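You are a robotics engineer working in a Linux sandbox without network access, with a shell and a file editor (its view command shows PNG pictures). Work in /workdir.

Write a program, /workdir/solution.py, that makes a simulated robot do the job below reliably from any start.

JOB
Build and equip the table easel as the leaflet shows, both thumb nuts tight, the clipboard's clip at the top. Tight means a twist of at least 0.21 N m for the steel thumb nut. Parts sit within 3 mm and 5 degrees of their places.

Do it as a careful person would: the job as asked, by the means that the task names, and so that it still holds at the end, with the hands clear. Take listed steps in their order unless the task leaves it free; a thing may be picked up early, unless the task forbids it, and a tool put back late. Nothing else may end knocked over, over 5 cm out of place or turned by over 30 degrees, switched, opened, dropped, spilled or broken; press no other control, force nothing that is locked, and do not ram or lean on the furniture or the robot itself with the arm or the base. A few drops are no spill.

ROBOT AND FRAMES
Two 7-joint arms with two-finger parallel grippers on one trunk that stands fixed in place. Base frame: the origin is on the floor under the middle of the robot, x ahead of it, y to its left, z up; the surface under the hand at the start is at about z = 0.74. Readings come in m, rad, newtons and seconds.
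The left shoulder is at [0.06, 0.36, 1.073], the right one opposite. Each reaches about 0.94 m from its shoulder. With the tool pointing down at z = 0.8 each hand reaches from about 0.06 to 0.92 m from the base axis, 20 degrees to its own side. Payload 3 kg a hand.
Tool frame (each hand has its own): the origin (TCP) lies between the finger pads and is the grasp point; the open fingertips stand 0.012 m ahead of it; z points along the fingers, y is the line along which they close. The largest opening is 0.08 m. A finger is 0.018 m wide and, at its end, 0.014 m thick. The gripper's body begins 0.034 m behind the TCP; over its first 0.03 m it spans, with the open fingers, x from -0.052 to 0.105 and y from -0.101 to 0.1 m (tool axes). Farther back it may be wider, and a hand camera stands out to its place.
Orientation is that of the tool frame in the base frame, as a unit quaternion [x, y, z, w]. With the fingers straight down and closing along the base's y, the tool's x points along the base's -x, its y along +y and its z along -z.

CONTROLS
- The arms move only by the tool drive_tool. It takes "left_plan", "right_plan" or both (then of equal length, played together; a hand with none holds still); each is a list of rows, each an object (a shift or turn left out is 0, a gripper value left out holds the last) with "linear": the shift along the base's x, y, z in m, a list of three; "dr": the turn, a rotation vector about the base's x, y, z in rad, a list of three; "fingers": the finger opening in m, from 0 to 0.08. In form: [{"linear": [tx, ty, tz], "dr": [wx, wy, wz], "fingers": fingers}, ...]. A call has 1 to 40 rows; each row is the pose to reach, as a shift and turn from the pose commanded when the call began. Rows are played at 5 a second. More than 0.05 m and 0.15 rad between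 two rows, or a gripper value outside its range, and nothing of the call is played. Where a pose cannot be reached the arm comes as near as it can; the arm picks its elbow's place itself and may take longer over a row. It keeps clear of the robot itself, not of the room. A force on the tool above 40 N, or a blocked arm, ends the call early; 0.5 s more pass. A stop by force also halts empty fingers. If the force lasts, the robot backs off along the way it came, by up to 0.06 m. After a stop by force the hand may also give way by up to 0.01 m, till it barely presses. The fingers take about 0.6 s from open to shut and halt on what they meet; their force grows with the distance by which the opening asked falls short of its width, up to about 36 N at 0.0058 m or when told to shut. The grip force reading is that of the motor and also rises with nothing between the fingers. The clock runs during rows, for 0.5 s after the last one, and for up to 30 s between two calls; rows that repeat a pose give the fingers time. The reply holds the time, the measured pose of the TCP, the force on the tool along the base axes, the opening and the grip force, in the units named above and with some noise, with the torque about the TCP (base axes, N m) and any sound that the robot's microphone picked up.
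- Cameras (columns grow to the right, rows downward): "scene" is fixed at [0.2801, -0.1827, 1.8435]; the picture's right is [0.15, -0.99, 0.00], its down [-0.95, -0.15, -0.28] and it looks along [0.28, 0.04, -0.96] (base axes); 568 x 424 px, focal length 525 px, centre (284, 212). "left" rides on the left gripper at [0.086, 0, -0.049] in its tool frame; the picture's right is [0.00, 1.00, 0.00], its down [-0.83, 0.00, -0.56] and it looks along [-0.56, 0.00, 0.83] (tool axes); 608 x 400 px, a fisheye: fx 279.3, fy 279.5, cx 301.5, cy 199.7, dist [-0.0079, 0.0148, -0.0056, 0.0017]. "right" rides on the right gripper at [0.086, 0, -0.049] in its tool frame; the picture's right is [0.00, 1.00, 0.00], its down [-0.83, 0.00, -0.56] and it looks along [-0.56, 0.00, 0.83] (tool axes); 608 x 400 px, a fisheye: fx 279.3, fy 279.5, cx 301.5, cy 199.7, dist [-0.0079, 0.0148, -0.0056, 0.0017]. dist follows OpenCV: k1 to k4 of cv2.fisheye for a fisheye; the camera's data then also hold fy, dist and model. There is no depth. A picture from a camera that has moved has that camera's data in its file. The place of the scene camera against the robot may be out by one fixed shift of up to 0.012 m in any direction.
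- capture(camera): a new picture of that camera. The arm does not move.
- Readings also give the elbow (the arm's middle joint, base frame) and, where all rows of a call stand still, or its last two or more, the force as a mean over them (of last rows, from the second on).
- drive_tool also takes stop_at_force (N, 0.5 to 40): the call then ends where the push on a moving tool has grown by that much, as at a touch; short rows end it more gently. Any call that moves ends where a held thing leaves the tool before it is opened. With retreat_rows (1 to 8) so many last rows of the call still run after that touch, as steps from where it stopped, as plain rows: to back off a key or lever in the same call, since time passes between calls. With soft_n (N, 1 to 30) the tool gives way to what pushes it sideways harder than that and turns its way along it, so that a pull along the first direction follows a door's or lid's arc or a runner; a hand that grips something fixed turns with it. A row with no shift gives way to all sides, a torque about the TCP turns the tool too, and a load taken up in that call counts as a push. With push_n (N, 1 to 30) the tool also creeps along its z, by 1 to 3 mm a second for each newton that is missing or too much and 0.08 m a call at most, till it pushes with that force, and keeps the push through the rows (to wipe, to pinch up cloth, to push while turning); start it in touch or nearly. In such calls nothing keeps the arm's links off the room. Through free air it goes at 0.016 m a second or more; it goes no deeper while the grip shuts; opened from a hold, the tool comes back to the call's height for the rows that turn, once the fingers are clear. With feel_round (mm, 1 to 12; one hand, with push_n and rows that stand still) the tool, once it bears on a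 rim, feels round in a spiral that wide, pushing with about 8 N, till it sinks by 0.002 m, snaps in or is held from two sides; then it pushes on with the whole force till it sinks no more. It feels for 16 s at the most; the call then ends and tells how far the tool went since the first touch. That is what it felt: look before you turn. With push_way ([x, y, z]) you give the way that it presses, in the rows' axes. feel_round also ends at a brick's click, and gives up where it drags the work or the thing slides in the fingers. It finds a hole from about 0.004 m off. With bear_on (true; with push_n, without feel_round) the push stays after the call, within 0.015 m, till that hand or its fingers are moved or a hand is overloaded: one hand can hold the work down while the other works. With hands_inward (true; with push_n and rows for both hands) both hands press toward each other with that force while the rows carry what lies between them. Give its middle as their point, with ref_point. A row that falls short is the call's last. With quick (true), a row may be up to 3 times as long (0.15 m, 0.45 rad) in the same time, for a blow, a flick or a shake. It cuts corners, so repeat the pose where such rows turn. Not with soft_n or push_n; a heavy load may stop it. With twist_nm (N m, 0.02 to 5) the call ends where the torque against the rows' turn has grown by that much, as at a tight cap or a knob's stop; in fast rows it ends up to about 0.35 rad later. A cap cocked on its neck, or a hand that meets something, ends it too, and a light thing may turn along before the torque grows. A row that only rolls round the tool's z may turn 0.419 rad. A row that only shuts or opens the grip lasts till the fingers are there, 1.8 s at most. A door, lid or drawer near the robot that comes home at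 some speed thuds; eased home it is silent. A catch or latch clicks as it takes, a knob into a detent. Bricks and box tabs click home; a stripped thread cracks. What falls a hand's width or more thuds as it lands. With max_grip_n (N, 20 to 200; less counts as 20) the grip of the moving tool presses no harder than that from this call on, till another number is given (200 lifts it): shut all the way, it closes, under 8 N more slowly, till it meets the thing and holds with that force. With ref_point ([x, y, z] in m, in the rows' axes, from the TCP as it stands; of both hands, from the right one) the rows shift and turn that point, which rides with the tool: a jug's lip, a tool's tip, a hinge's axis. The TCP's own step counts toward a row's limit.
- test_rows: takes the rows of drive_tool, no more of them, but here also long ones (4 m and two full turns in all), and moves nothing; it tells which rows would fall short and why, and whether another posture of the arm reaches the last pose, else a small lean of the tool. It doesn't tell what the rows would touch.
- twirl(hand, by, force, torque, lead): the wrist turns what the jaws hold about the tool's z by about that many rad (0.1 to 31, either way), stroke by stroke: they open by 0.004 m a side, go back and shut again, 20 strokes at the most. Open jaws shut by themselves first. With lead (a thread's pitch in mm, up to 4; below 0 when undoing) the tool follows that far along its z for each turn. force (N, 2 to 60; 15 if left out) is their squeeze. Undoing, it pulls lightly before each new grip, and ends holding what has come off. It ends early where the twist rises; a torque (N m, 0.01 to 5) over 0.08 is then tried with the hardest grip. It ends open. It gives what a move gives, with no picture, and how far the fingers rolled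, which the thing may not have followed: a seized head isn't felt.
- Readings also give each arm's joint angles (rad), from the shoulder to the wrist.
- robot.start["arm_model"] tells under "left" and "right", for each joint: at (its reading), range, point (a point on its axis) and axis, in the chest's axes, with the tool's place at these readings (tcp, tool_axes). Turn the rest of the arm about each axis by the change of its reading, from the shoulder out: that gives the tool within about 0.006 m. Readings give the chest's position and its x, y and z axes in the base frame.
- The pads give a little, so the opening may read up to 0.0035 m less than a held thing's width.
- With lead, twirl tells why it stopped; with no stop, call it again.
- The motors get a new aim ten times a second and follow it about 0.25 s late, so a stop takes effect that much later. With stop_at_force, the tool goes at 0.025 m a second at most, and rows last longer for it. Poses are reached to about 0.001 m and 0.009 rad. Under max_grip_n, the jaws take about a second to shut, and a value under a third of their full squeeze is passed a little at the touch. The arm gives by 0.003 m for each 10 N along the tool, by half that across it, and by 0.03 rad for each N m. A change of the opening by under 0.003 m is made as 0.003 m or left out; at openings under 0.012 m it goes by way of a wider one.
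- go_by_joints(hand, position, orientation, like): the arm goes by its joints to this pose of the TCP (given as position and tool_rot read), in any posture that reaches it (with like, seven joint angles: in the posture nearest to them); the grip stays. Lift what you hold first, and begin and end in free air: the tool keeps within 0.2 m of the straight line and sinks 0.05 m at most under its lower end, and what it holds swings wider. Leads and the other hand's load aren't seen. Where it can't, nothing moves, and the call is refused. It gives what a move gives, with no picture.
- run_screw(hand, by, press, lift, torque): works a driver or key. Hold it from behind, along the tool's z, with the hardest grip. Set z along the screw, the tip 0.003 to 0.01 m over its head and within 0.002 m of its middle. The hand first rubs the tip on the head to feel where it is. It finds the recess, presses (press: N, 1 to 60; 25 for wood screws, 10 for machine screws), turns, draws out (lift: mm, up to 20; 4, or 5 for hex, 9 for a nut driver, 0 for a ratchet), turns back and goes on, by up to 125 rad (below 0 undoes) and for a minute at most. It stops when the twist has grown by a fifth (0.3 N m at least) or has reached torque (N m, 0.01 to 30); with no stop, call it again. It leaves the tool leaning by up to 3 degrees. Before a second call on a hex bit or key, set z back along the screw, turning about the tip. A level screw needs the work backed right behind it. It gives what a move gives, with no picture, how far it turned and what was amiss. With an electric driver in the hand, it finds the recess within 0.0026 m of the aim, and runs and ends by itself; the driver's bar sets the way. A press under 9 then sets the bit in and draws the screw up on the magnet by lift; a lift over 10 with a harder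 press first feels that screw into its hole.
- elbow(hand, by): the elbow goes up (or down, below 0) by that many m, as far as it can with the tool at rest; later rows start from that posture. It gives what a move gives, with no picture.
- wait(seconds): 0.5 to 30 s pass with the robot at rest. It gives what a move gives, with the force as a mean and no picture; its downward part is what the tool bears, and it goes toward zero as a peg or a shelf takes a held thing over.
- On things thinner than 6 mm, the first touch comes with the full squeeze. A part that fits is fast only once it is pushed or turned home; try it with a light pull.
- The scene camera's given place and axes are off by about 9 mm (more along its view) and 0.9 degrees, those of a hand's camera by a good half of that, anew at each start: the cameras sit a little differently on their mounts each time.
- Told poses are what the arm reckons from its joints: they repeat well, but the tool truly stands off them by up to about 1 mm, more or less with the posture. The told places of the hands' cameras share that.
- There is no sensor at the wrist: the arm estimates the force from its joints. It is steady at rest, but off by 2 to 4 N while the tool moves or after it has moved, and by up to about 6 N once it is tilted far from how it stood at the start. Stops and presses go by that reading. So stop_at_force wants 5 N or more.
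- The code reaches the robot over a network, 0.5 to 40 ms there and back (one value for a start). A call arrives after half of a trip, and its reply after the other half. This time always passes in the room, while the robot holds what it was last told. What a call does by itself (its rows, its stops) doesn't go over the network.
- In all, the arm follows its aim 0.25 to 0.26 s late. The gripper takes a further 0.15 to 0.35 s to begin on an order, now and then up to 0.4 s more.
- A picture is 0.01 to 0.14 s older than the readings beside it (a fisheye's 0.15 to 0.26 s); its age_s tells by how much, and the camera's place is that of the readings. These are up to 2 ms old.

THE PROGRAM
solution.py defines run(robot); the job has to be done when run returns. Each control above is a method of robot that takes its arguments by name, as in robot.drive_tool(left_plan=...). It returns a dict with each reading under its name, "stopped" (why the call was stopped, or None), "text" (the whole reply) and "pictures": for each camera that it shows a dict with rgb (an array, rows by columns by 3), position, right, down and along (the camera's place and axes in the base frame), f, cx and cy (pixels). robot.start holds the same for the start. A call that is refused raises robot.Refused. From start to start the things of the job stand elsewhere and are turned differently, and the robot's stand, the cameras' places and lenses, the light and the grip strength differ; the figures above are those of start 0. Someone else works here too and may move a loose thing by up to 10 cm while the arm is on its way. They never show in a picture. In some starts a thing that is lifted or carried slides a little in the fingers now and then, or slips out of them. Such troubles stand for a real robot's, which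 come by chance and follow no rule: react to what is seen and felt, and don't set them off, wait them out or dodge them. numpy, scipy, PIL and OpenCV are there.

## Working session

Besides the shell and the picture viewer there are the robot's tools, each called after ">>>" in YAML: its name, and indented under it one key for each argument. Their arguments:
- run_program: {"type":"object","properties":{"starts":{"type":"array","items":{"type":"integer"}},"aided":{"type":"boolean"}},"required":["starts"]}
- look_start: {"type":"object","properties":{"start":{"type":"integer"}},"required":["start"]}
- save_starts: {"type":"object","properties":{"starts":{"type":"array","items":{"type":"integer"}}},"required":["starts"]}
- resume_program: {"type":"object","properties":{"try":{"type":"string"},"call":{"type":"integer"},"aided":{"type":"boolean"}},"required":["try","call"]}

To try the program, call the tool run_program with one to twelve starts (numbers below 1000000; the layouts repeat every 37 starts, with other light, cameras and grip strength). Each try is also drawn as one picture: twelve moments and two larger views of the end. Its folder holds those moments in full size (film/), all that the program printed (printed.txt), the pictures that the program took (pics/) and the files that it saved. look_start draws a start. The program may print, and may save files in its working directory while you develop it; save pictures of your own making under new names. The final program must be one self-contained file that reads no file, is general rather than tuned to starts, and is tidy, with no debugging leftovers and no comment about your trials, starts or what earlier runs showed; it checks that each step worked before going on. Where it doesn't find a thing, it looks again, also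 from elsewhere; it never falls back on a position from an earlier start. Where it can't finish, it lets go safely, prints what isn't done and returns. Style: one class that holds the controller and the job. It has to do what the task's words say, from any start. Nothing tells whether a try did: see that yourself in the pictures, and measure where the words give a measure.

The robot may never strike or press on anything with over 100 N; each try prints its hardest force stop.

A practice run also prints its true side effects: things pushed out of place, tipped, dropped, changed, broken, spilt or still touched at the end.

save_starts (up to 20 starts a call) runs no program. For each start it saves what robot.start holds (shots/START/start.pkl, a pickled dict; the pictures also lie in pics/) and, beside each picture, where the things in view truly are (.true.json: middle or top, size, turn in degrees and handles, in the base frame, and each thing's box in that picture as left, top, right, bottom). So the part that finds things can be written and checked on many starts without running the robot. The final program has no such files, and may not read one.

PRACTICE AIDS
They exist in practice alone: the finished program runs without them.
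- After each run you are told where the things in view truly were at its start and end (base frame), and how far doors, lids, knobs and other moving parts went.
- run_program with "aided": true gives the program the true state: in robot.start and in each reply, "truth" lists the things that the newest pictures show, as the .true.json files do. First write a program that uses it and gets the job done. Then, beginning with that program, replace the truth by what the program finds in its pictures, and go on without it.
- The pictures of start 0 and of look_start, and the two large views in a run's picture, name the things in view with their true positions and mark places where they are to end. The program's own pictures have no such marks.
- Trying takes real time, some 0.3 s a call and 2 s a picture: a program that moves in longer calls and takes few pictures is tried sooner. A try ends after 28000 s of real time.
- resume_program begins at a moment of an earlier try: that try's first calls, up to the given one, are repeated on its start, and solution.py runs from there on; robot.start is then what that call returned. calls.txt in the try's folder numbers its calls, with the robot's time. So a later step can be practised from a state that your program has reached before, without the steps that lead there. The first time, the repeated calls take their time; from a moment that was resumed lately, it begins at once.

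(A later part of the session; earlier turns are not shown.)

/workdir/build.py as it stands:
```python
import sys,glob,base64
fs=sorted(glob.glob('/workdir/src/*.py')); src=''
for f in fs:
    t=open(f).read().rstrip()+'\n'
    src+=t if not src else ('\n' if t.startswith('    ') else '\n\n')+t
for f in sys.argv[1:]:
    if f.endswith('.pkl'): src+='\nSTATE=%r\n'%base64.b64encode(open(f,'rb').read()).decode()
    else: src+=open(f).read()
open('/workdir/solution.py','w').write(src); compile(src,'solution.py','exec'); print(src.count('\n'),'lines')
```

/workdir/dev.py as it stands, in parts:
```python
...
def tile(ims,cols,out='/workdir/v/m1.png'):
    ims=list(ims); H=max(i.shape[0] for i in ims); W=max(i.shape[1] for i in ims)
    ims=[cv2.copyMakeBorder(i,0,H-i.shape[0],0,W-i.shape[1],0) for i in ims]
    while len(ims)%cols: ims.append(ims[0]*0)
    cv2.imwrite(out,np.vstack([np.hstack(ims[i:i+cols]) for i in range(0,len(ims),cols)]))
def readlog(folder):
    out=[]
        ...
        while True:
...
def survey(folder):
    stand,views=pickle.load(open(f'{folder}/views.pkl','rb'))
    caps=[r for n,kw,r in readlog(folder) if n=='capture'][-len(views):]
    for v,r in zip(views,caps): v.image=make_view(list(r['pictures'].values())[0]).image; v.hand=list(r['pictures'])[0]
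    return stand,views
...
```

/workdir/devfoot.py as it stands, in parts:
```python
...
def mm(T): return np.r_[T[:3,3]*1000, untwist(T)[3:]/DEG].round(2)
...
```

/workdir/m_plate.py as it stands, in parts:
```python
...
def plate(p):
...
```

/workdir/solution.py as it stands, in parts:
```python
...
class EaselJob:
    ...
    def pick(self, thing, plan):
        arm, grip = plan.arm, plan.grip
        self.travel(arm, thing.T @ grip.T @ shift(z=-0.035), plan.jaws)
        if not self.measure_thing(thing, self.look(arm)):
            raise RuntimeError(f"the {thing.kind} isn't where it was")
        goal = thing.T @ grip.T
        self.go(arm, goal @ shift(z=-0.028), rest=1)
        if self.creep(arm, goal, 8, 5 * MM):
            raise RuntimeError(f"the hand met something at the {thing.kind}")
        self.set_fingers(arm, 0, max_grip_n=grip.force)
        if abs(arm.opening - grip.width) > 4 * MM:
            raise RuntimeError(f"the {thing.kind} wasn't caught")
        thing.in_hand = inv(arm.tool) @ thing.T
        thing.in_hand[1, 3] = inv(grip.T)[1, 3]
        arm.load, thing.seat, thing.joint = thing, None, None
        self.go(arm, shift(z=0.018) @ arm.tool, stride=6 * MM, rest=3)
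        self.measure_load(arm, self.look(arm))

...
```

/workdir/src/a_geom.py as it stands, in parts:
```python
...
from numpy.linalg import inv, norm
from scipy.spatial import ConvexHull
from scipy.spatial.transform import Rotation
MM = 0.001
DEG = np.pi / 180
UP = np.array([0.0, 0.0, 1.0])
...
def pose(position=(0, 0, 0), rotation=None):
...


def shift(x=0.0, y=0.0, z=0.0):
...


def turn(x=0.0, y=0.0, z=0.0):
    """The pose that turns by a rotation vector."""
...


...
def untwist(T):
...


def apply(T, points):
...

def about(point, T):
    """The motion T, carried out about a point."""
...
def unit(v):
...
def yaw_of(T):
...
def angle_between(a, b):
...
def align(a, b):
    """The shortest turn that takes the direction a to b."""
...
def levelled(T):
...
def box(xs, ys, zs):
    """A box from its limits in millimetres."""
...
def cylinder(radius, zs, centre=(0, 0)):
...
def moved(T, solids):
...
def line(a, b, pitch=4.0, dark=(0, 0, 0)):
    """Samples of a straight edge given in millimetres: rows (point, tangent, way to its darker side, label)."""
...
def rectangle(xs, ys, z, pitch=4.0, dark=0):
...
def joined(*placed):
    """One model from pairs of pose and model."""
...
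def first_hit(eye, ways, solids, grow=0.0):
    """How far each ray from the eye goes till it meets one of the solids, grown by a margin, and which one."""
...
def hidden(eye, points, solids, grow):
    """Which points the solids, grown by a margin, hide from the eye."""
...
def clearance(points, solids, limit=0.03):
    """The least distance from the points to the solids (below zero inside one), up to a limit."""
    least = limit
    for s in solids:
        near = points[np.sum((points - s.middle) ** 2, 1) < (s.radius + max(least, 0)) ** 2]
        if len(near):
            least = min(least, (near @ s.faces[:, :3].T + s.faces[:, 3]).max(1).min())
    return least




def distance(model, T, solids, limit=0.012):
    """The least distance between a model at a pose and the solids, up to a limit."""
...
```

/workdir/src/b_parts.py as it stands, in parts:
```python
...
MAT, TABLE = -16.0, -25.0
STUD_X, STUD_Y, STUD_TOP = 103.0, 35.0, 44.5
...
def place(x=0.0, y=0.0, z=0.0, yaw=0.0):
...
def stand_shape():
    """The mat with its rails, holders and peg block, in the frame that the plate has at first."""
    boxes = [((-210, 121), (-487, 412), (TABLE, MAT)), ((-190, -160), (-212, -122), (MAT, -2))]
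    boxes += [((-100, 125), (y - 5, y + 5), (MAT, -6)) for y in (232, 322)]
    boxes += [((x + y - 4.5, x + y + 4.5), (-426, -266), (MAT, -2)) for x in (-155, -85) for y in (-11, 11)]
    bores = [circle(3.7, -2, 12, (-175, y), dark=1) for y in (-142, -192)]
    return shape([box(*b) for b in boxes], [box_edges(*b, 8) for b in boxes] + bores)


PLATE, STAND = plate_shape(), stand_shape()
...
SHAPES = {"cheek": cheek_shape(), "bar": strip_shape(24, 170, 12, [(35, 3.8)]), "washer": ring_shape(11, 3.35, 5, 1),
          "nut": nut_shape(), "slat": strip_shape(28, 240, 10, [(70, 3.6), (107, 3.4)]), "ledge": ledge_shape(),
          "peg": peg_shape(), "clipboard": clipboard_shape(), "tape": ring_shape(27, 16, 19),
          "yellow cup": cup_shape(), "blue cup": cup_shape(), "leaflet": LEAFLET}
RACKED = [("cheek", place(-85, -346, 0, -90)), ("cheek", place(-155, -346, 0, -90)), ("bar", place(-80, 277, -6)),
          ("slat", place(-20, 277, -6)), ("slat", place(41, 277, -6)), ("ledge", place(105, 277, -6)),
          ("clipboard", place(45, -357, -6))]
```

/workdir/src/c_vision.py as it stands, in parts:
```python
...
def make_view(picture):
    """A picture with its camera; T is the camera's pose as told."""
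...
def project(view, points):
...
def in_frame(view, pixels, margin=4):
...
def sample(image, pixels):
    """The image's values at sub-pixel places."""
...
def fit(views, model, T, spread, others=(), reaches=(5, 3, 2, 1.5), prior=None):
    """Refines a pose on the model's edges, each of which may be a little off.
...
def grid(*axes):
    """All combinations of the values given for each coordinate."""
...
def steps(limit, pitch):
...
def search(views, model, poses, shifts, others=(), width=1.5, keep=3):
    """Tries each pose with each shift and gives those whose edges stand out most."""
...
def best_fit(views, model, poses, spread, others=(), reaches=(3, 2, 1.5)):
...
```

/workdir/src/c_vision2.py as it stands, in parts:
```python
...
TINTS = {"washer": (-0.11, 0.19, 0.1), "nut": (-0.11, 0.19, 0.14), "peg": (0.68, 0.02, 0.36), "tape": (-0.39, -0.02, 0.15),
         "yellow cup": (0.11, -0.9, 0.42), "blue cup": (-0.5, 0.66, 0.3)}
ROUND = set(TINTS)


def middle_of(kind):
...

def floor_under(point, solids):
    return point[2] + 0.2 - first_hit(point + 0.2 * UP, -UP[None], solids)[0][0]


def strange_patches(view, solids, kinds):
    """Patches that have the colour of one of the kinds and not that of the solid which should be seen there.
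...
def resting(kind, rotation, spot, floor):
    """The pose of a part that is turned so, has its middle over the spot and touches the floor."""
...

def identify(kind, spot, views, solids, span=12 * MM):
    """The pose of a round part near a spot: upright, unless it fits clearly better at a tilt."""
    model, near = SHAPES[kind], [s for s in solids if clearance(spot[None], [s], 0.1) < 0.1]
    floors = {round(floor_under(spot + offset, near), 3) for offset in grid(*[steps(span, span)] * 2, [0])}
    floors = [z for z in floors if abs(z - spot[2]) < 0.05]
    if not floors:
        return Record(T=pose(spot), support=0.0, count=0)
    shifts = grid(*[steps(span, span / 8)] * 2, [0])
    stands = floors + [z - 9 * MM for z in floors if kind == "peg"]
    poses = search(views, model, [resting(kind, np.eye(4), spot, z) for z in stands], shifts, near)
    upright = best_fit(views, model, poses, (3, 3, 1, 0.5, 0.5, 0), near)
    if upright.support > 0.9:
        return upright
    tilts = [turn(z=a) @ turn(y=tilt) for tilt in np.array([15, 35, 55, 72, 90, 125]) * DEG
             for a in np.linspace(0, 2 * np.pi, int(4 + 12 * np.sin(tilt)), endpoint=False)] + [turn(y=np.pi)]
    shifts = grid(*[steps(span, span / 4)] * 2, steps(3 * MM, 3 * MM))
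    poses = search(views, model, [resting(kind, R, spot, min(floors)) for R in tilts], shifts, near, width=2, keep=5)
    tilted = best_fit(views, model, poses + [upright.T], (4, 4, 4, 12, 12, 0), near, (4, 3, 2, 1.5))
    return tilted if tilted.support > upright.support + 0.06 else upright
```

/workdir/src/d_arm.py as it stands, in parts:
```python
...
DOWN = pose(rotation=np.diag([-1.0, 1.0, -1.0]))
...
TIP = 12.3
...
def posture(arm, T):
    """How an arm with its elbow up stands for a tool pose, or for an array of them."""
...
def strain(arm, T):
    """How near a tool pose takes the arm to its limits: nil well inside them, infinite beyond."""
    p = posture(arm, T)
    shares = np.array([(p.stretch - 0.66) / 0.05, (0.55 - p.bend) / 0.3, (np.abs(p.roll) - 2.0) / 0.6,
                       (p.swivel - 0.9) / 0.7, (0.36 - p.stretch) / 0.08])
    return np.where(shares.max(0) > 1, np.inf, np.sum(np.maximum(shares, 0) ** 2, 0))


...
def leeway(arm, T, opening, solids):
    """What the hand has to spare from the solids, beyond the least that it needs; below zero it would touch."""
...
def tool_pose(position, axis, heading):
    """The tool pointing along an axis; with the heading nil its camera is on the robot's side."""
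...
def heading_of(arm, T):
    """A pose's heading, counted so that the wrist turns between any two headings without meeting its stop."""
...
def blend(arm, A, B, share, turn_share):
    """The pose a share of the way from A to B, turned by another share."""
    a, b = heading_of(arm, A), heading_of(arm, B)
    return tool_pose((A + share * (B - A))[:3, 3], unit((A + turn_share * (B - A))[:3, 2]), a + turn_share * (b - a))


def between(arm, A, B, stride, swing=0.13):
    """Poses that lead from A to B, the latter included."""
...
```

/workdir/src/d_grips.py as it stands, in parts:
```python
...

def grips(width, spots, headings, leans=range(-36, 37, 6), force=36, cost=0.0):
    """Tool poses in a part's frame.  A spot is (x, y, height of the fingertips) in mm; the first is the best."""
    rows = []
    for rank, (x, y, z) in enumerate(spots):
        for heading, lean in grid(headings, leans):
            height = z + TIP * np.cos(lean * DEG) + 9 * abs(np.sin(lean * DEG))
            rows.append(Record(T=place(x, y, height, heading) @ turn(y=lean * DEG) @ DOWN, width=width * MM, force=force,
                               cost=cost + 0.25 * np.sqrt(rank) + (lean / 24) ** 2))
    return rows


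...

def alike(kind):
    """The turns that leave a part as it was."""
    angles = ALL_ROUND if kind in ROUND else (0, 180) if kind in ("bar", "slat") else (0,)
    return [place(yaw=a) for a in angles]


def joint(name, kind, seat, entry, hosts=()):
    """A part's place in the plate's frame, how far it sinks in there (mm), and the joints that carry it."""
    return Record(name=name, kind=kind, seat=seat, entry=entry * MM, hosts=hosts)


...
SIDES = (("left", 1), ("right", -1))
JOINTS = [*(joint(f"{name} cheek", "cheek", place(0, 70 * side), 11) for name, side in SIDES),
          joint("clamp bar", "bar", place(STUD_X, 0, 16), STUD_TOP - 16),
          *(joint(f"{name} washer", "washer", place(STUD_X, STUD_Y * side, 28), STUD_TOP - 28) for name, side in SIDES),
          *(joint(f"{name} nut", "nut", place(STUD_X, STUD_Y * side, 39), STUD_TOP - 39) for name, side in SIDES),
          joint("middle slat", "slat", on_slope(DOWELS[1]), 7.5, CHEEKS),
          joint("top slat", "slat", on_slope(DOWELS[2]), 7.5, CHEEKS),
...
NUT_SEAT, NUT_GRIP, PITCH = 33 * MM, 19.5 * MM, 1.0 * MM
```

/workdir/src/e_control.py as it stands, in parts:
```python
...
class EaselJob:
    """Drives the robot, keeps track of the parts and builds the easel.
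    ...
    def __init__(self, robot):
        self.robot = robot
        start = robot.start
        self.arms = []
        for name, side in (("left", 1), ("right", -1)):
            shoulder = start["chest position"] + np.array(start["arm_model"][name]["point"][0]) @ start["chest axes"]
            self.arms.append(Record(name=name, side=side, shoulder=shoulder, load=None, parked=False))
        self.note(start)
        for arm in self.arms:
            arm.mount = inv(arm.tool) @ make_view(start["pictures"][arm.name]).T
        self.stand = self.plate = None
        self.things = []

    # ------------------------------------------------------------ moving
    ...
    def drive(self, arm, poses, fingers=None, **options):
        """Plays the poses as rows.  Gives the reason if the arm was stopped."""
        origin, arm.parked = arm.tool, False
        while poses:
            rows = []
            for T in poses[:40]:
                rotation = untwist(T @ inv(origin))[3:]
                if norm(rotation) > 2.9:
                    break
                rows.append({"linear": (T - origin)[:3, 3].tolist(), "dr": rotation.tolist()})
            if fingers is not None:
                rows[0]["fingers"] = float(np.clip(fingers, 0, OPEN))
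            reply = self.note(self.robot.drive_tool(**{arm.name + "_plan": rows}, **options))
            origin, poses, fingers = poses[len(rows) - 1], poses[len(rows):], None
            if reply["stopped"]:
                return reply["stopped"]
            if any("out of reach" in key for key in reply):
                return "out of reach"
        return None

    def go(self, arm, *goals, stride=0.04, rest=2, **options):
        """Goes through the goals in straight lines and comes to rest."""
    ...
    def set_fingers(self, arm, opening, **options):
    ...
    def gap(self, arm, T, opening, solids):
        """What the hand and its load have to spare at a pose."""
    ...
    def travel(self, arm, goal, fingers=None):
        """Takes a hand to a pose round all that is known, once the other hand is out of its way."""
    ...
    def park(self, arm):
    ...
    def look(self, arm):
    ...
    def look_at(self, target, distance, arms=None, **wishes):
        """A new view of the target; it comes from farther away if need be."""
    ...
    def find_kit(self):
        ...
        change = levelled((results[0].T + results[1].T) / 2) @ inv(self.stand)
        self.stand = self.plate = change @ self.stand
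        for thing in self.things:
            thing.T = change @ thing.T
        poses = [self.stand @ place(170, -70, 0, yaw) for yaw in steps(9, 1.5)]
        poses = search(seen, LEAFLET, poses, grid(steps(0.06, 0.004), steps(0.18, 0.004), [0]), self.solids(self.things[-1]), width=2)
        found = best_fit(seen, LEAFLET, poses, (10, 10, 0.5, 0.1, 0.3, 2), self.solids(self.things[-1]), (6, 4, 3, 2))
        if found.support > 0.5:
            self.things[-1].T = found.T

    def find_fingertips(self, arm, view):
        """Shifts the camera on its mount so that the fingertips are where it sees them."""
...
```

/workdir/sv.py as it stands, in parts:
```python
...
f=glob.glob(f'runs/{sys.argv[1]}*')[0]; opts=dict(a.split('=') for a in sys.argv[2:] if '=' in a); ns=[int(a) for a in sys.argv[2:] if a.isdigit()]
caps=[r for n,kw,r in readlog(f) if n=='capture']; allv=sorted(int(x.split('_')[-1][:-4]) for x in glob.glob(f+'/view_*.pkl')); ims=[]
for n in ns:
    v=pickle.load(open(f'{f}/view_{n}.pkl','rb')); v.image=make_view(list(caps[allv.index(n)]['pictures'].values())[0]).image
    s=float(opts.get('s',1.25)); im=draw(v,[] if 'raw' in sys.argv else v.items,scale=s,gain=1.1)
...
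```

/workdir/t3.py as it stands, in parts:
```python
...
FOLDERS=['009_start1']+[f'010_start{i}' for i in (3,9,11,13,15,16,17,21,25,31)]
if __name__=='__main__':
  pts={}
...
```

```bash
cd /workdir && grep -v '^   \[[0-9]*\] \(easel\|load\|cheek\|slat\|nut\) ' runs/021_start4/printed.txt | cut -c1-190 | head -120; grep -n '' runs/021_start4/calls.txt | tail -3 | cut -c1-400
```

```text
left nut left [ 0.   0.  18.8  0.   0.   0. ]
TROUBLE the nut isn't where it was
{'name': 'steel thumb nut', 'centre': [0.392, -0.174, 0.757], 'size': [0.028, 0.028, 0.016], 'yaw': -114.0, 'tilt': 0, 'foot_top_z': [0.749, 0.765]}
left nut left [   0.     0.    18.8   -0.    -0.  -105. ]
   opening 0.027 in hand vs grip [ 0.06  0.57 -0.01 -0.19  0.11 -0.3 ]
   [102] drive_tool stopped: stopped in row 13 (left hand): the held thing left the tool; the commanded pose is now the measured one
TROUBLE the left hand didn't arrive: stopped in row 13 (left hand): the held thing left the tool; the commanded pose is now the measured one
{'name': 'steel thumb nut', 'centre': [0.556, -0.099, 0.773], 'size': [0.028, 0.028, 0.016], 'yaw': -164.0, 'tilt': 0, 'foot_top_z': [0.765, 0.781]}
left nut left [ 0.   0.  18.8  0.   0.   0. ]
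   opening 0.0273 in hand vs grip [-0.23  0.04  0.36  0.2   0.77 -0.12]
   [114] error [-0.34  0.16  2.32  0.05 -0.06 -0.03]
   [115] after [-0.27 -0.32  0.22  0.08  0.06 -0.03] True [0.  1.5 1.7]
   [116] seated [-1.3  -0.26  0.21  0.06  0.13  0.01]
   seat err [ 0.02 -0.12 -0.18 -0.33  0.03  0.  ]
   TRUTH [0.678, -0.042, 0.812] [0.804, 0.82] 0 120.0 vs [677.37 -42.66 811.3 ]
   [119] stroke left 26 [    0.     0. 19500.     0.     0.     0.]
   [129] turned 3.28 38.5 0.06 False [([0.678, -0.042, 0.811], -76.0)]
   [136] turned 3.27 38.1 0.14 False [([0.677, -0.043, 0.811], 105.0)]
   [143] turned 3.27 37.6 0.08 False [([0.677, -0.043, 0.81], -74.0)]
   [150] turned 3.27 37.1 0.02 False [([0.677, -0.044, 0.81], 105.0)]
   [157] turned 3.28 36.6 0.16 False [([0.676, -0.043, 0.809], -74.0)]
   [164] turned 3.27 36.1 0.2 False [([0.676, -0.043, 0.809], 105.0)]
   [171] turned 3.27 35.6 0.23 False [([0.676, -0.043, 0.808], -74.0)]
   [178] turned 3.27 35.1 0.05 False [([0.676, -0.044, 0.808], 105.0)]
   [185] turned 3.27 34.7 0.06 False [([0.676, -0.044, 0.807], -75.0)]
   [192] turned 3.27 34.1 -0.09 False [([0.676, -0.044, 0.807], 106.0)]
   [199] turned 3.26 33.6 0.01 False [([0.676, -0.045, 0.806], -74.0)]
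   [206] turned 3.25 33.2 0.27 False [([0.675, -0.044, 0.806], 106.0)]
   [208] drive_tool stopped: stopped in row 4 (left hand): the torque grew by the amount asked; the commanded pose is now the measured one
   [211] turned 0.28 33.2 -0.27 True [([0.676, -0.045, 0.806], 96.0)]
   [213] drive_tool stopped: stopped in row 3 (left hand): the torque grew by the amount asked; the commanded pose is now the measured one
   [216] turned 0.3 33.2 -0.1 True [([0.676, -0.045, 0.806], 96.0)]
   [218] drive_tool stopped: stopped in row 5 (left hand): the torque grew by the amount asked; the commanded pose is now the measured one
== [220] t=482 cpu=24 left nut
right nut right [ 0.    0.   20.4  -7.85 10.23 74.71]
   opening 0.0264 in hand vs grip [ 0.09 -0.21  0.68 -1.59  0.14 -0.  ]
   [230] error [-0.44 -1.06  3.13 -0.3  -0.22 -0.17]
   [232] error [-0.17 -0.41  0.26 -0.51 -0.17 -0.18]
   [233] after [-0.51 -0.42  1.16  0.28  0.08  0.25] True [ 1.5 -1.2  2.6]
   [234] seated [-0.52 -0.89  0.74 -0.43  0.2   0.25]
   seat err [-0.03 -0.35  0.5  -0.18 -0.63  0.  ]
   TRUTH [0.676, -0.115, 0.812] [0.804, 0.82] 0 52.0 vs [ 675.38 -115.4   811.7 ]
   [237] stroke right 26 [     0.        0.    19500.       -0.       -0.   -10313.24]
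   [248] turned 3.28 38.5 0.12 False [([0.676, -0.046, 0.806], 94.0), ([0.675, -0.116, 0.811], -134.0)]
   [255] turned 3.27 38.0 0.1 False [([0.676, -0.046, 0.806], 94.0), ([0.675, -0.116, 0.811], 39.0)]
   [262] turned 3.28 37.5 -0.18 False [([0.675, -0.046, 0.806], 94.0), ([0.675, -0.116, 0.81], -150.0)]
   [269] turned 3.28 36.9 -0.01 False [([0.674, -0.046, 0.806], 94.0), ([0.674, -0.116, 0.81], 15.0)]
   [276] turned 3.27 36.4 -0.02 False [([0.674, -0.046, 0.806], 94.0), ([0.674, -0.116, 0.809], -165.0)]
   [278] drive_tool stopped: stopped in row 14 (right hand): the torque grew by the amount asked; the commanded pose is now the measured on
   [281] turned 1.7 36.2 0.0 True [([0.674, -0.046, 0.806], 94.0), ([0.673, -0.116, 0.809], 105.0)]
   [288] turned 3.26 35.7 0.08 False [([0.674, -0.046, 0.806], 94.0), ([0.673, -0.116, 0.808], -75.0)]
   [295] turned 3.26 35.2 -0.03 False [([0.672, -0.046, 0.806], 94.0), ([0.672, -0.116, 0.808], 105.0)]
   [302] turned 3.27 34.7 -0.02 False [([0.672, -0.046, 0.806], 94.0), ([0.671, -0.116, 0.807], -74.0)]
   [305] drive_tool stopped: stopped in row 3 (right hand): the torque grew by the amount asked; the commanded pose is now the measured one
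   [309] turned 3.16 34.1 -0.02 True [([0.672, -0.046, 0.806], 94.0), ([0.671, -0.116, 0.807], 111.0)]
   [311] drive_tool stopped: stopped in row 16 (right hand): the torque grew by the amount asked; the commanded pose is now the measured on
   [314] turned 2.01 33.8 0.17 True [([0.672, -0.046, 0.806], 94.0), ([0.671, -0.116, 0.807], -4.0)]
== [318] t=718 cpu=39 right nut
middle slat left [  0.     0.    11.17   4.71   4.71 -89.91]
   opening 0.0273 in hand vs grip [-0.09 -0.13  0.25  0.23 -0.    0.2 ]
   [328] error [ 0.55  1.25  2.95 -0.17 -0.14  0.51]
   [330] error [-0.31  0.12  0.17 -0.06 -0.57 -0.08]
   [331] after [-0.22 -0.4  -0.01 -0.2   0.08  0.07] False [-3.2  0.8  0.9]
   [332] seated [-0.27 -0.52  0.02 -0.35 -0.2   0.1 ]
   seat err [-0.02 -0.09  0.36 -0.16 -0.35 -0.06]
   TRUTH [0.542, -0.081, 0.823] [0.813, 0.833] 20 -91.0 vs [542.11 -81.21 822.56]
== [335] t=753 cpu=45 middle slat
top slat left [  0.     0.    11.9    9.42   9.42 -89.64]
   opening 0.0273 in hand vs grip [-0.04 -0.39  0.63  0.42 -0.05 -0.28]
   [344] error [ 0.2  -0.1   3.1   0.05  0.13 -0.19]
   [345] after [ 0.31 -0.22 -0.02 -0.11  0.13 -0.16] True [-2.7  0.6 -2.3]
   [346] seated [ 0.26 -0.02 -0.08 -0.33  0.12 -0.18]
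   seat err [ 0.15 -0.17  0.41 -0.16 -0.12 -0.07]
   TRUTH [0.604, -0.081, 0.846] [0.836, 0.855] 20 -91.0 vs [604.43 -81.64 845.03]
== [349] t=784 cpu=55 top slat
ledge left [  0.     0.    11.17   4.71   4.71 -89.91]
   [351] ledge     sup 0.92 n 143 d [-0.23 -0.29  0.26 -0.13  0.32 -0.02] doubt [0.11 0.07 0.18]
   opening 0.0318 in hand vs grip [ 0.03 -0.23  0.17  0.37  0.16 -0.22]
   [358] error [ 0.11 -0.88  2.39  0.28  0.29  0.01]
   [360] error [-0.01  0.06 -0.13 -0.21  0.08 -0.31]
   [361] after [ 0.2  -0.7  -0.72 -0.06  0.12  0.08] False [-2.8 -1.2  1.2]
   [362] seated [ 0.21 -0.68 -0.62 -0.09 -0.02  0.15]
   [365] ledge     sup 0.87 n 133 d [ 0.08  0.17  0.24 -0.05  0.26  0.13] doubt [0.11 0.09 0.22]
   seat err [ 0.08  0.17  0.24 -0.05  0.26  0.13]
   TRUTH [0.479, -0.08, 0.81] [0.791, 0.828] 20 -91.0 vs [478.93 -80.46 809.15]
== [365] t=822 cpu=70 ledge
left peg left [  0.     0.    25.9  -15.69   4.2  149.29]
   [367] peg       sup 0.80 n 29 d [-0.28  0.21  0.14 -0.17 -0.05 -0.  ] doubt [0.37 0.25 0.61]
   opening 0.0129 in hand vs grip [ 0.27 -0.03  0.01 -0.42 -0.93  0.06]
   [375] error [ 0.06 -1.13  3.06 -0.41 -0.32  0.04]
   [377] error [ 0.06  0.14  0.49 -0.12 -0.17  0.09]
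   [378] after [ 0.85  0.14  0.54 -0.12 -0.17  0.09] True [-3.   2.6 -0.2]
   [379] seated [ 0.92 -0.26  0.57 -0.05 -0.18  0.1 ]
   [382] peg       sup 0.89 n 25 d [ 0.19  0.17  0.26  0.26 -0.02 -0.  ] doubt [0.54 0.37 0.76]
   seat err [ 0.19  0.17  0.26  0.26 -0.02 -0.  ]
   TRUTH [0.602, 0.025, 0.855] [0.839, 0.871] 20 10.0 vs [603.24  24.83 854.11]
== [382] t=858 cpu=78 left peg
right peg left [  0.     0.    25.9   -6.28 -10.88 -59.77]
   [384] peg       sup 0.97 n 40 d [-0.82  0.13  0.05 -0.16  0.38 -0.  ] doubt [0.35 0.58 0.43]
TROUBLE the hand met something at the peg
Traceback (most recent call last):
  File "solution.py", line 1345, in run
    j.pick(t,p); print('   opening',p.arm.opening,'in hand vs grip',mm(p.grip.T@t.in_hand))
    ~~~~~~^^^^^
  File "solution.py", line 1156, in pick
    raise RuntimeError(f"the hand met something at the {thing.kind}")
RuntimeError: the hand met something at the peg
384:384 862.9 s capture
385:385 863.8 s drive_tool
386:386 865.9 s drive_tool
```

View /workdir/runs/021_start4/film.png

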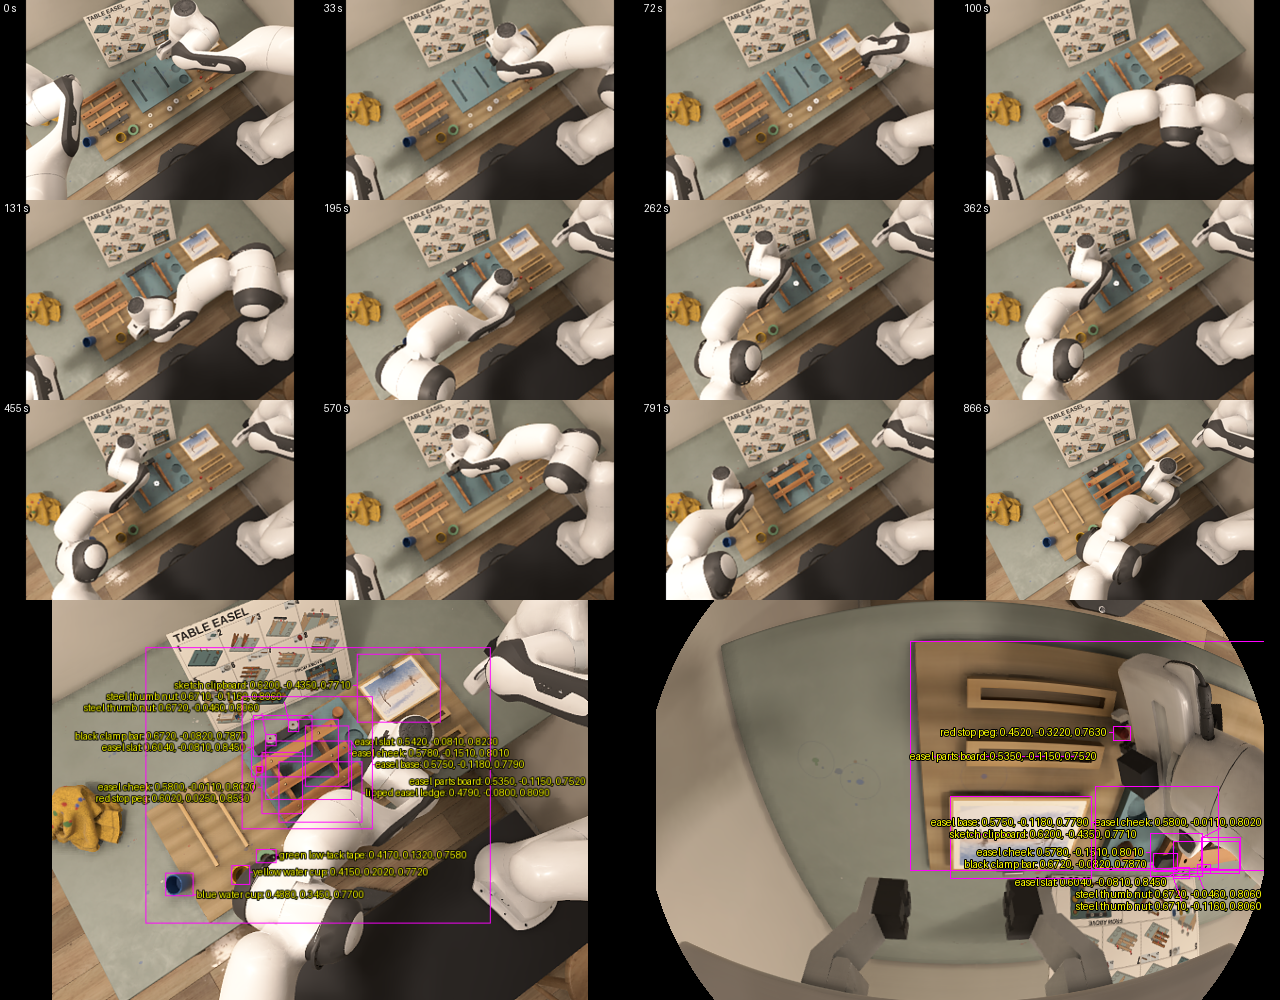

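```bash
cd /workdir && cat > m_hold.py <<'E'
from dev import *
import sys
def load(run,n):
    f=glob.glob(f'runs/{run}*')[0]; caps=[r for k,kw,r in readlog(f) if k=='capture']; allv=sorted(int(x.split('_')[-1][:-4]) for x in glob.glob(f+'/view_*.pkl'))
    v=pickle.load(open(f'{f}/view_{n}.pkl','rb')); v.image=make_view(list(caps[allv.index(n)]['pictures'].values())[0]).image
    return v
def ortho(v,K,xs,ys,z,res=0.4,gain=1.2):
    X=np.arange(xs[1],xs[0],-res); Y=np.arange(ys[1],ys[0],-res)
    px=project(v,apply(K,grid(X,Y,[z])*MM)); im=np.clip(sample(v.image,px).reshape(len(X),len(Y),3)[...,::-1]*gain,0,255).astype(np.uint8).copy()
    for x in range(int(np.ceil(xs[0]/20))*20,xs[1],20): r=int((xs[1]-x)/res); cv2.line(im,(0,r),(8,r),(0,255,255)); cv2.putText(im,str(x),(9,r+4),0,0.35,(0,255,255))
    for y in range(int(np.ceil(ys[0]/20))*20,ys[1],20): c=int((ys[1]-y)/res); cv2.line(im,(c,0),(c,8),(0,255,255)); cv2.putText(im,str(y),(c-14,19),0,0.35,(0,255,255))
    return im
if __name__=='__main__':
    K=pose((.57507,-.07704,.7645)); v=load('021',367); w=load('021',384)
    tile([ortho(u,K,(-220,0),(-470,-230),z) for u in (v,w) for z in (0,-16)],2)
E
python m_hold.py
```

```text
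(no output)
```

View /workdir/v/m1.png

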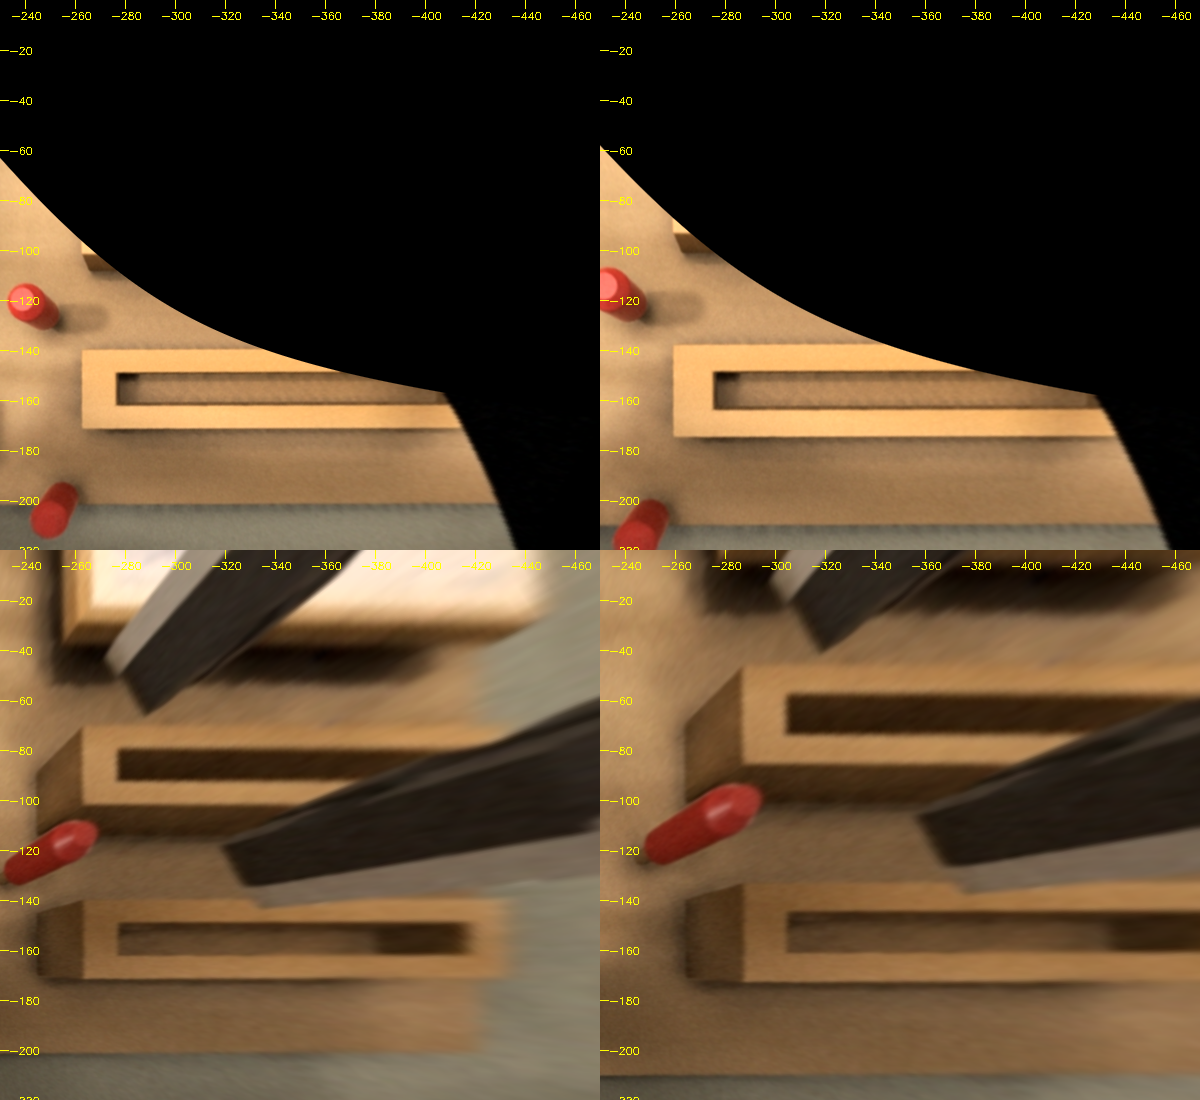

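```bash
cd /workdir && cat > t.py <<'E'
from m_hold import *
K=pose((.57507,-.07704,.7645))
vs={n:load('021',n) for n in (367,384,351,365,382,375)}
st,sv=survey('runs/010_start17')
print(mm(st))
tile([ortho(sv[0],st,(-220,-100),(-250,-80),0,0.4),ortho(sv[0],st,(-220,-100),(-250,-80),-16,0.4),ortho(sv[6],st,(-60,140),(-330,-160),-16,0.4),
      ortho(vs[351],K,(-130,150),(190,400),-6,0.6),ortho(vs[365],K,(-130,150),(190,400),-6,0.6),ortho(sv[7],st,(-220,140),(-500,-250),-16,0.6)],3)
E
python t.py
```

```text
[675.24 -26.9  763.77   0.     0.     0.04]
```

View /workdir/v/m1.png

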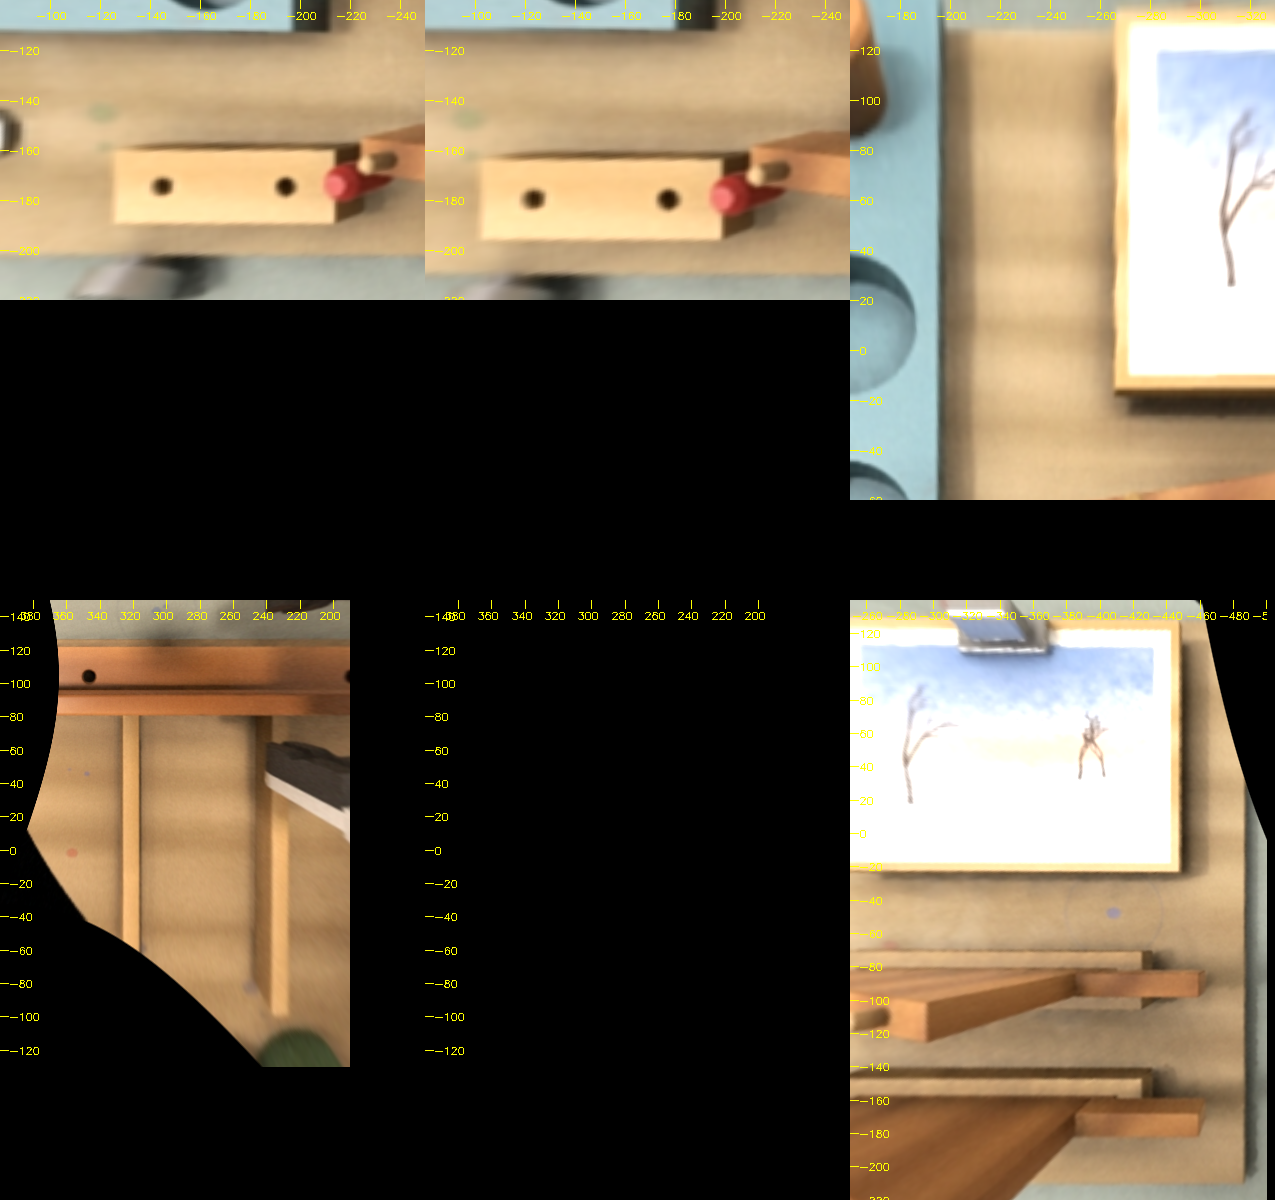

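```bash
cd /workdir && cp -r src src_bak1 && python - <<'E'
import re
def sub(f,a,b,n=1):
    s=open(f).read(); assert a in s,(f,a); open(f,'w').write(s.replace(a,b) if n==0 else s.replace(a,b,n))
sub('src/a_geom.py','from scipy.spatial import ConvexHull','from scipy import ndimage\nfrom scipy.spatial import ConvexHull')
sub('src/a_geom.py','    return least\n\n\n\n\n','    return least\n\n\n')
sub('src/b_parts.py','''((-210, 121), (-487, 412), (TABLE, MAT))''','''((-210, 130), (-487, 412), (TABLE, MAT))''')
sub('src/b_parts.py','''    boxes += [((x + y - 4.5, x + y + 4.5), (-426, -266), (MAT, -2)) for x in (-155, -85) for y in (-11, 11)]
''','''    boxes += [((x - 16, x + 16), (-430, -262), (MAT, 0)) for x in (-155, -85)]
    boxes += [((-20, 110), (-447, -267), (MAT, -6))]
''')
sub('src/d_arm.py','''                       (p.swivel - 0.9) / 0.7, (0.36 - p.stretch) / 0.08])''','''                       (p.swivel - 0.9) / 0.7, (0.36 - p.stretch) / 0.08, (-arm.side * T[..., 1, 3] - 0.15) / 0.18])''')
sub('src/d_arm.py','''    """The pose a share of the way from A to B, turned by another share."""
    a, b = heading_of(arm, A), heading_of(arm, B)
    return tool_pose((A + share * (B - A))[:3, 3], unit((A + turn_share * (B - A))[:3, 2]), a + turn_share * (b - a))
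''','''    """The pose a share of the way from A to B, turned by another share; a cup in the hand tilts no more than it must."""
    a, b = heading_of(arm, A), heading_of(arm, B)
    mean = A + turn_share * (B - A)
    T = tool_pose((A + share * (B - A))[:3, 3], unit(mean[:3, 2]), a + turn_share * (b - a))
    if arm.load and arm.load.kind in CUPS:
        T = about(T[:3, 3], align((T @ arm.load.in_hand)[:3, 2], unit((mean @ arm.load.in_hand)[:3, 2]))) @ T
    return T
''')
s=open('src/d_grips.py').read()
a=s.index('def grips('); b=s.index('def alike(')
s=s[:a]+'''def grips(width, spots, headings, leans=range(-36, 37, 6), force=36, cost=0.0, back=0.0):
    """Tool poses in a part's frame.

    A spot is (x, y, height of the fingertips) in mm; the first is the best.  The TCP stays back from it by so many mm.
    """
    rows = []
    for rank, (x, y, z) in enumerate(spots):
        for heading, lean in grid(headings, leans):
            height = z + (TIP - back) * np.cos(lean * DEG) + 9 * abs(np.sin(lean * DEG))
            rows.append(Record(T=place(x, y, height, heading) @ turn(y=lean * DEG) @ DOWN @ shift(z=-back * MM), force=force,
                               width=width * MM, cost=cost + 0.25 * np.sqrt(rank) + (lean / 24) ** 2))
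    return rows


def overturned(kind):
    return about(middle_of(kind), turn(y=np.pi))


ALL_ROUND = np.arange(0, 360, 15)
CHEEK_SPOTS = [(10, 0, 42), (10, 0, 50)]
STRIP_SPOTS = [(0, y, z) for z in (-2, 1) for y in (0, -20, 20, -40, 40)]
NUT_SKEW = grips(26.6, [(0, 0, 0.8)], ALL_ROUND, (-45, 45), back=5)
GRIPS = {"cheek": grips(12, CHEEK_SPOTS, [180]) + grips(12, CHEEK_SPOTS, [0], cost=0.8),
         "bar": grips(24, STRIP_SPOTS, (-90, 90)),
         "slat": grips(28, STRIP_SPOTS, (-90, 90)),
         "ledge": grips(32, STRIP_SPOTS, (-90, 90)),
         "washer": grips(22, [(0, 0, 0.9)], ALL_ROUND, range(-24, 25, 12)),
         "nut": grips(26.6, [(0, 0, 6.5), (0, 0, 2)], ALL_ROUND, range(-36, 37, 12)) + NUT_SKEW
         + [Record(**{**vars(grip), "T": overturned("nut") @ grip.T}) for grip in NUT_SKEW],
         "peg": grips(13.6, [(0, 0, 12), (0, 0, 16)], ALL_ROUND, range(-36, 37, 12))
         + grips(13.6, [(0, 0, 6)], ALL_ROUND, (-45, 45), back=13),
         "clipboard": grips(9.5, [(58.2, 0, 10)], (-90, 90)) + grips(29, [(58.2, 0, 10)], (0, 180), range(-42, 43, 6), cost=0.5),
         "tape": grips(54, [(0, 0, 3), (0, 0, 8)], ALL_ROUND, range(-24, 25, 12), force=25),
         **{kind: grips(50, [(0, 0, 24), (0, 0, 30)], ALL_ROUND, range(-24, 25, 8), force=20) for kind in CUPS}}
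# Poses of the shut fingers on top of a flat part, to drag it.
PRESSES = {"washer": grips(0, [(0, 0, 5)], ALL_ROUND, range(-24, 25, 12)),
           **{kind: grips(0, [(x, y, z) for y in (0, 20, -20, 42, -42)], (0, 180, -12, 168, 12, 192), range(-48, 49, 6))
              for kind, x, z in (("bar", 0, 12), ("slat", 0, 10), ("ledge", 12, 10))}}
# The plate is held by the wall between its two recesses.
HANDLE, HANDLE_WIDTH = place(-40, -164, TIP - 10, 90) @ DOWN, 26 * MM


'''+s[b:]
s=s.replace('''    angles = ALL_ROUND if kind in ROUND else (0, 180) if kind in ("bar", "slat") else (0,)''','''    angles = ALL_ROUND if kind in ROUND else (0, 180) if kind in ("bar", "slat") else (0,)''')
s+='''NUT_JOINTS = [joint for joint in JOINTS if joint.kind == "nut"]
'''
s=s.replace('def joint(name','def make_joint(name').replace('*(joint(','*(make_joint(').replace('          joint(','          make_joint(')
open('src/d_grips.py','w').write(s)

s=open('src/c_vision2.py').read()
s=s.replace('ROUND = set(TINTS)\n','ROUND, CUPS = set(TINTS), ("yellow cup", "blue cup")\n')
a=s.index('def identify(')
s=s[:a]+'''def showing(views, spot, solids):
    """The three nearest of the views that show a spot."""
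    around = [s for s in solids if clearance(spot[None], [s]) > 3 * MM]
    able = [view for view in views if in_frame(view, project(view, spot), 12) and norm(view.T[:3, 3] - spot) < 0.42
            and not hidden(view.T[:3, 3], spot[None], view.blinds + around, 0)[0]]
    return sorted(able, key=lambda view: norm(view.T[:3, 3] - spot))[:3]


def identify(kind, spot, views, solids, may_tilt=True, span=12 * MM):
    """The pose of a round part near a spot: upright, unless it fits clearly better at a tilt."""
    model, near = SHAPES[kind], [s for s in solids if clearance(spot[None], [s], 0.1) < 0.1]
    floors = {round(floor_under(spot + offset, near, 0.02), 3) for offset in grid(*[steps(span, span)] * 2, [0])}
    floors = [z for z in floors if abs(z - spot[2]) < 0.05]
    if not floors or not views:
        return Record(T=pose(spot), support=0.0, count=0)
    shifts = grid(*[steps(span, span / 8)] * 2, [0])
    stands = floors + [z - 9 * MM for z in floors if kind == "peg"]
    poses = search(views, model, [resting(kind, np.eye(4), spot, z) for z in stands], shifts, near)
    upright = best_fit(views, model, poses, (3, 3, 0.7, 0.5, 0.5, 0), near)
    if upright.support > 0.92 or not may_tilt:
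        return upright
    tilts = [turn(z=a) @ turn(y=tilt) for tilt in np.array([15, 35, 55, 72, 90, 125] if kind not in CUPS else [12, 24]) * DEG
             for a in np.linspace(0, 2 * np.pi, int(6 + 12 * np.sin(tilt)), endpoint=False)] + [turn(y=np.pi)] * (kind == "nut")
    shifts = grid(*[steps(span, span / 4)] * 2, steps(3 * MM, 3 * MM))
    poses = search(views, model, [resting(kind, R, spot, min(floors)) for R in tilts], shifts, near, width=2, keep=5)
    tilted = best_fit(views, model, poses + [upright.T], (4, 4, 4, 12, 12, 0), near, (4, 3, 2, 1.5))
    if kind in ("washer", "tape") and tilted.T[2, 2] < 0:
        tilted.T = tilted.T @ overturned(kind)
    return tilted if tilted.support > upright.support + 0.05 else upright


def trace_long_part(thing, views, solids):
    """Fits for a long part that has been shifted or has fallen from where it was last."""
    model, middle = SHAPES[thing.kind], apply(thing.T, middle_of(thing.kind))
    floors = {round(floor_under(point, solids, 0.0), 3) for point in apply(thing.T, model.edges[::12, :3]) + 5 * MM * UP}
    starts = [thing.T] + [resting(thing.kind, turn(z=yaw_of(thing.T)), middle, z) for z in floors if np.isfinite(z)]
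    poses = [about(middle, turn(z=a)) @ T for T in starts for a in steps(36, 3) * DEG]
    poses = search(views, model, poses, grid(*[steps(0.11, 0.004)] * 2, [0]), solids, width=2.5, keep=10)
    return [fit(views, model, T, (6, 6, 6, 8, 8, 4), solids, (8, 6, 4, 3, 2, 1.5)) for T in poses]


def room_around(frame, solids):
    """A function that tells how far points in a frame lie from the solids, as seen from above."""
    free = np.ones((1400, 1400), np.uint8)
    for s in solids:
        corners = apply(inv(frame), s.corners)[:, 1::-1] / MM + 700
        cv2.fillConvexPoly(free, cv2.convexHull(corners.round().astype(np.int32)), 0)
    gaps = cv2.distanceTransform(free, cv2.DIST_L2, 5) * MM
    return lambda points: sample(gaps, points[..., 1::-1] / MM + 700)
'''
s=s.replace('''def floor_under(point, solids):
    return point[2] + 0.2 - first_hit(point + 0.2 * UP, -UP[None], solids)[0][0]''','''def floor_under(point, solids, above=0.2):
    """The height of the first solid below a point that is raised by so much."""
    return point[2] + above - first_hit(point + above * UP, -UP[None], solids)[0][0]''')
open('src/c_vision2.py','w').write(s)

s=open('src/e_control.py').read()
s=s.replace("        self.things = []\n","        self.things, self.lost = [], []\n")
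s+='''
    # ------------------------------------------------------------ finding loose parts

    def missing(self):
        wanted = [joint.kind for joint in JOINTS]
        return {kind for kind in wanted if wanted.count(kind) > sum(thing.kind == kind for thing in self.things)}

    def forget(self, thing):
        self.things = [other for other in self.things if other is not thing]
        self.lost.append(thing)

    def lay(self, thing, T):
        """Notes where a loose thing lies; on the plate it rides along."""
        seat = inv(self.plate) @ T
        rides = clearance(apply(seat, middle_of(thing.kind))[None] * (1, 1, 0), PLATE.solids[:1]) < MM
        thing.T, thing.seat, thing.joint = T, seat if rides else None, None

    def adopt(self, kind, found, views):
        """Takes a fit for a missing part if it is sure or if a closer look bears it out."""
        def fits_in(T):
            others = [s for thing in self.things for s in moved(thing.T, SHAPES[thing.kind].solids)]
            middle = apply(T, middle_of(kind))
            return clearance(middle[None], others) > 2 * MM and clearance(middle[None], self.solids()) > -2 * MM

        if kind not in self.missing() or found.support < 0.55 or not fits_in(found.T):
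            return
        spot = apply(found.T, middle_of(kind))
        views = showing(views, spot, self.solids())
        ways = [unit(spot - view.T[:3, 3]) for view in views]
        spread = max((angle_between(a, b) for a in ways for b in ways), default=0)
        if found.support < 0.88 or found.count < 30 or spread < 0.3 or found.T[2, 2] < 0.995:
            closer = []
            for _ in range(2):
                closer.append(self.look_at(spot, 0.16 if kind in ROUND else 0.22, unlike=[view.T[:3, 2] for view in closer]))
                found = (identify(kind, spot, closer, self.solids(), span=8 * MM) if kind in ROUND
                         else fit(closer, SHAPES[kind], found.T, (4, 4, 4, 5, 5, 3), self.solids(), (6, 4, 3, 2, 1.5)))
                self.trace("closer " + kind, closer[0], SHAPES[kind], found, found.T, self.solids())
                if found.support < 0.55:
                    return
            if found.support < 0.7 or found.count < 20 or not fits_in(found.T):
                return
        self.trace("found", kind, mm(inv(self.stand) @ found.T), round(found.support, 2), round(found.count))
        self.things.append(Record(kind=kind))
        self.lay(self.things[-1], found.T)

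    def spot_parts(self, views):
        """Adds the missing parts that the views show: first those that stand upright."""
        for thing in self.lost:
            if thing.kind in self.missing() - ROUND:
                near = sorted(views, key=lambda view: norm((view.T - thing.T)[:3, 3]))[:2]
                for found in sorted(trace_long_part(thing, near, self.solids()), key=lambda found: -found.support)[:4]:
                    self.adopt(thing.kind, found, near)
        for may_tilt, least in ((False, 0.8), (True, 0.55)):
            solids, tried, fits = self.solids(), [], []
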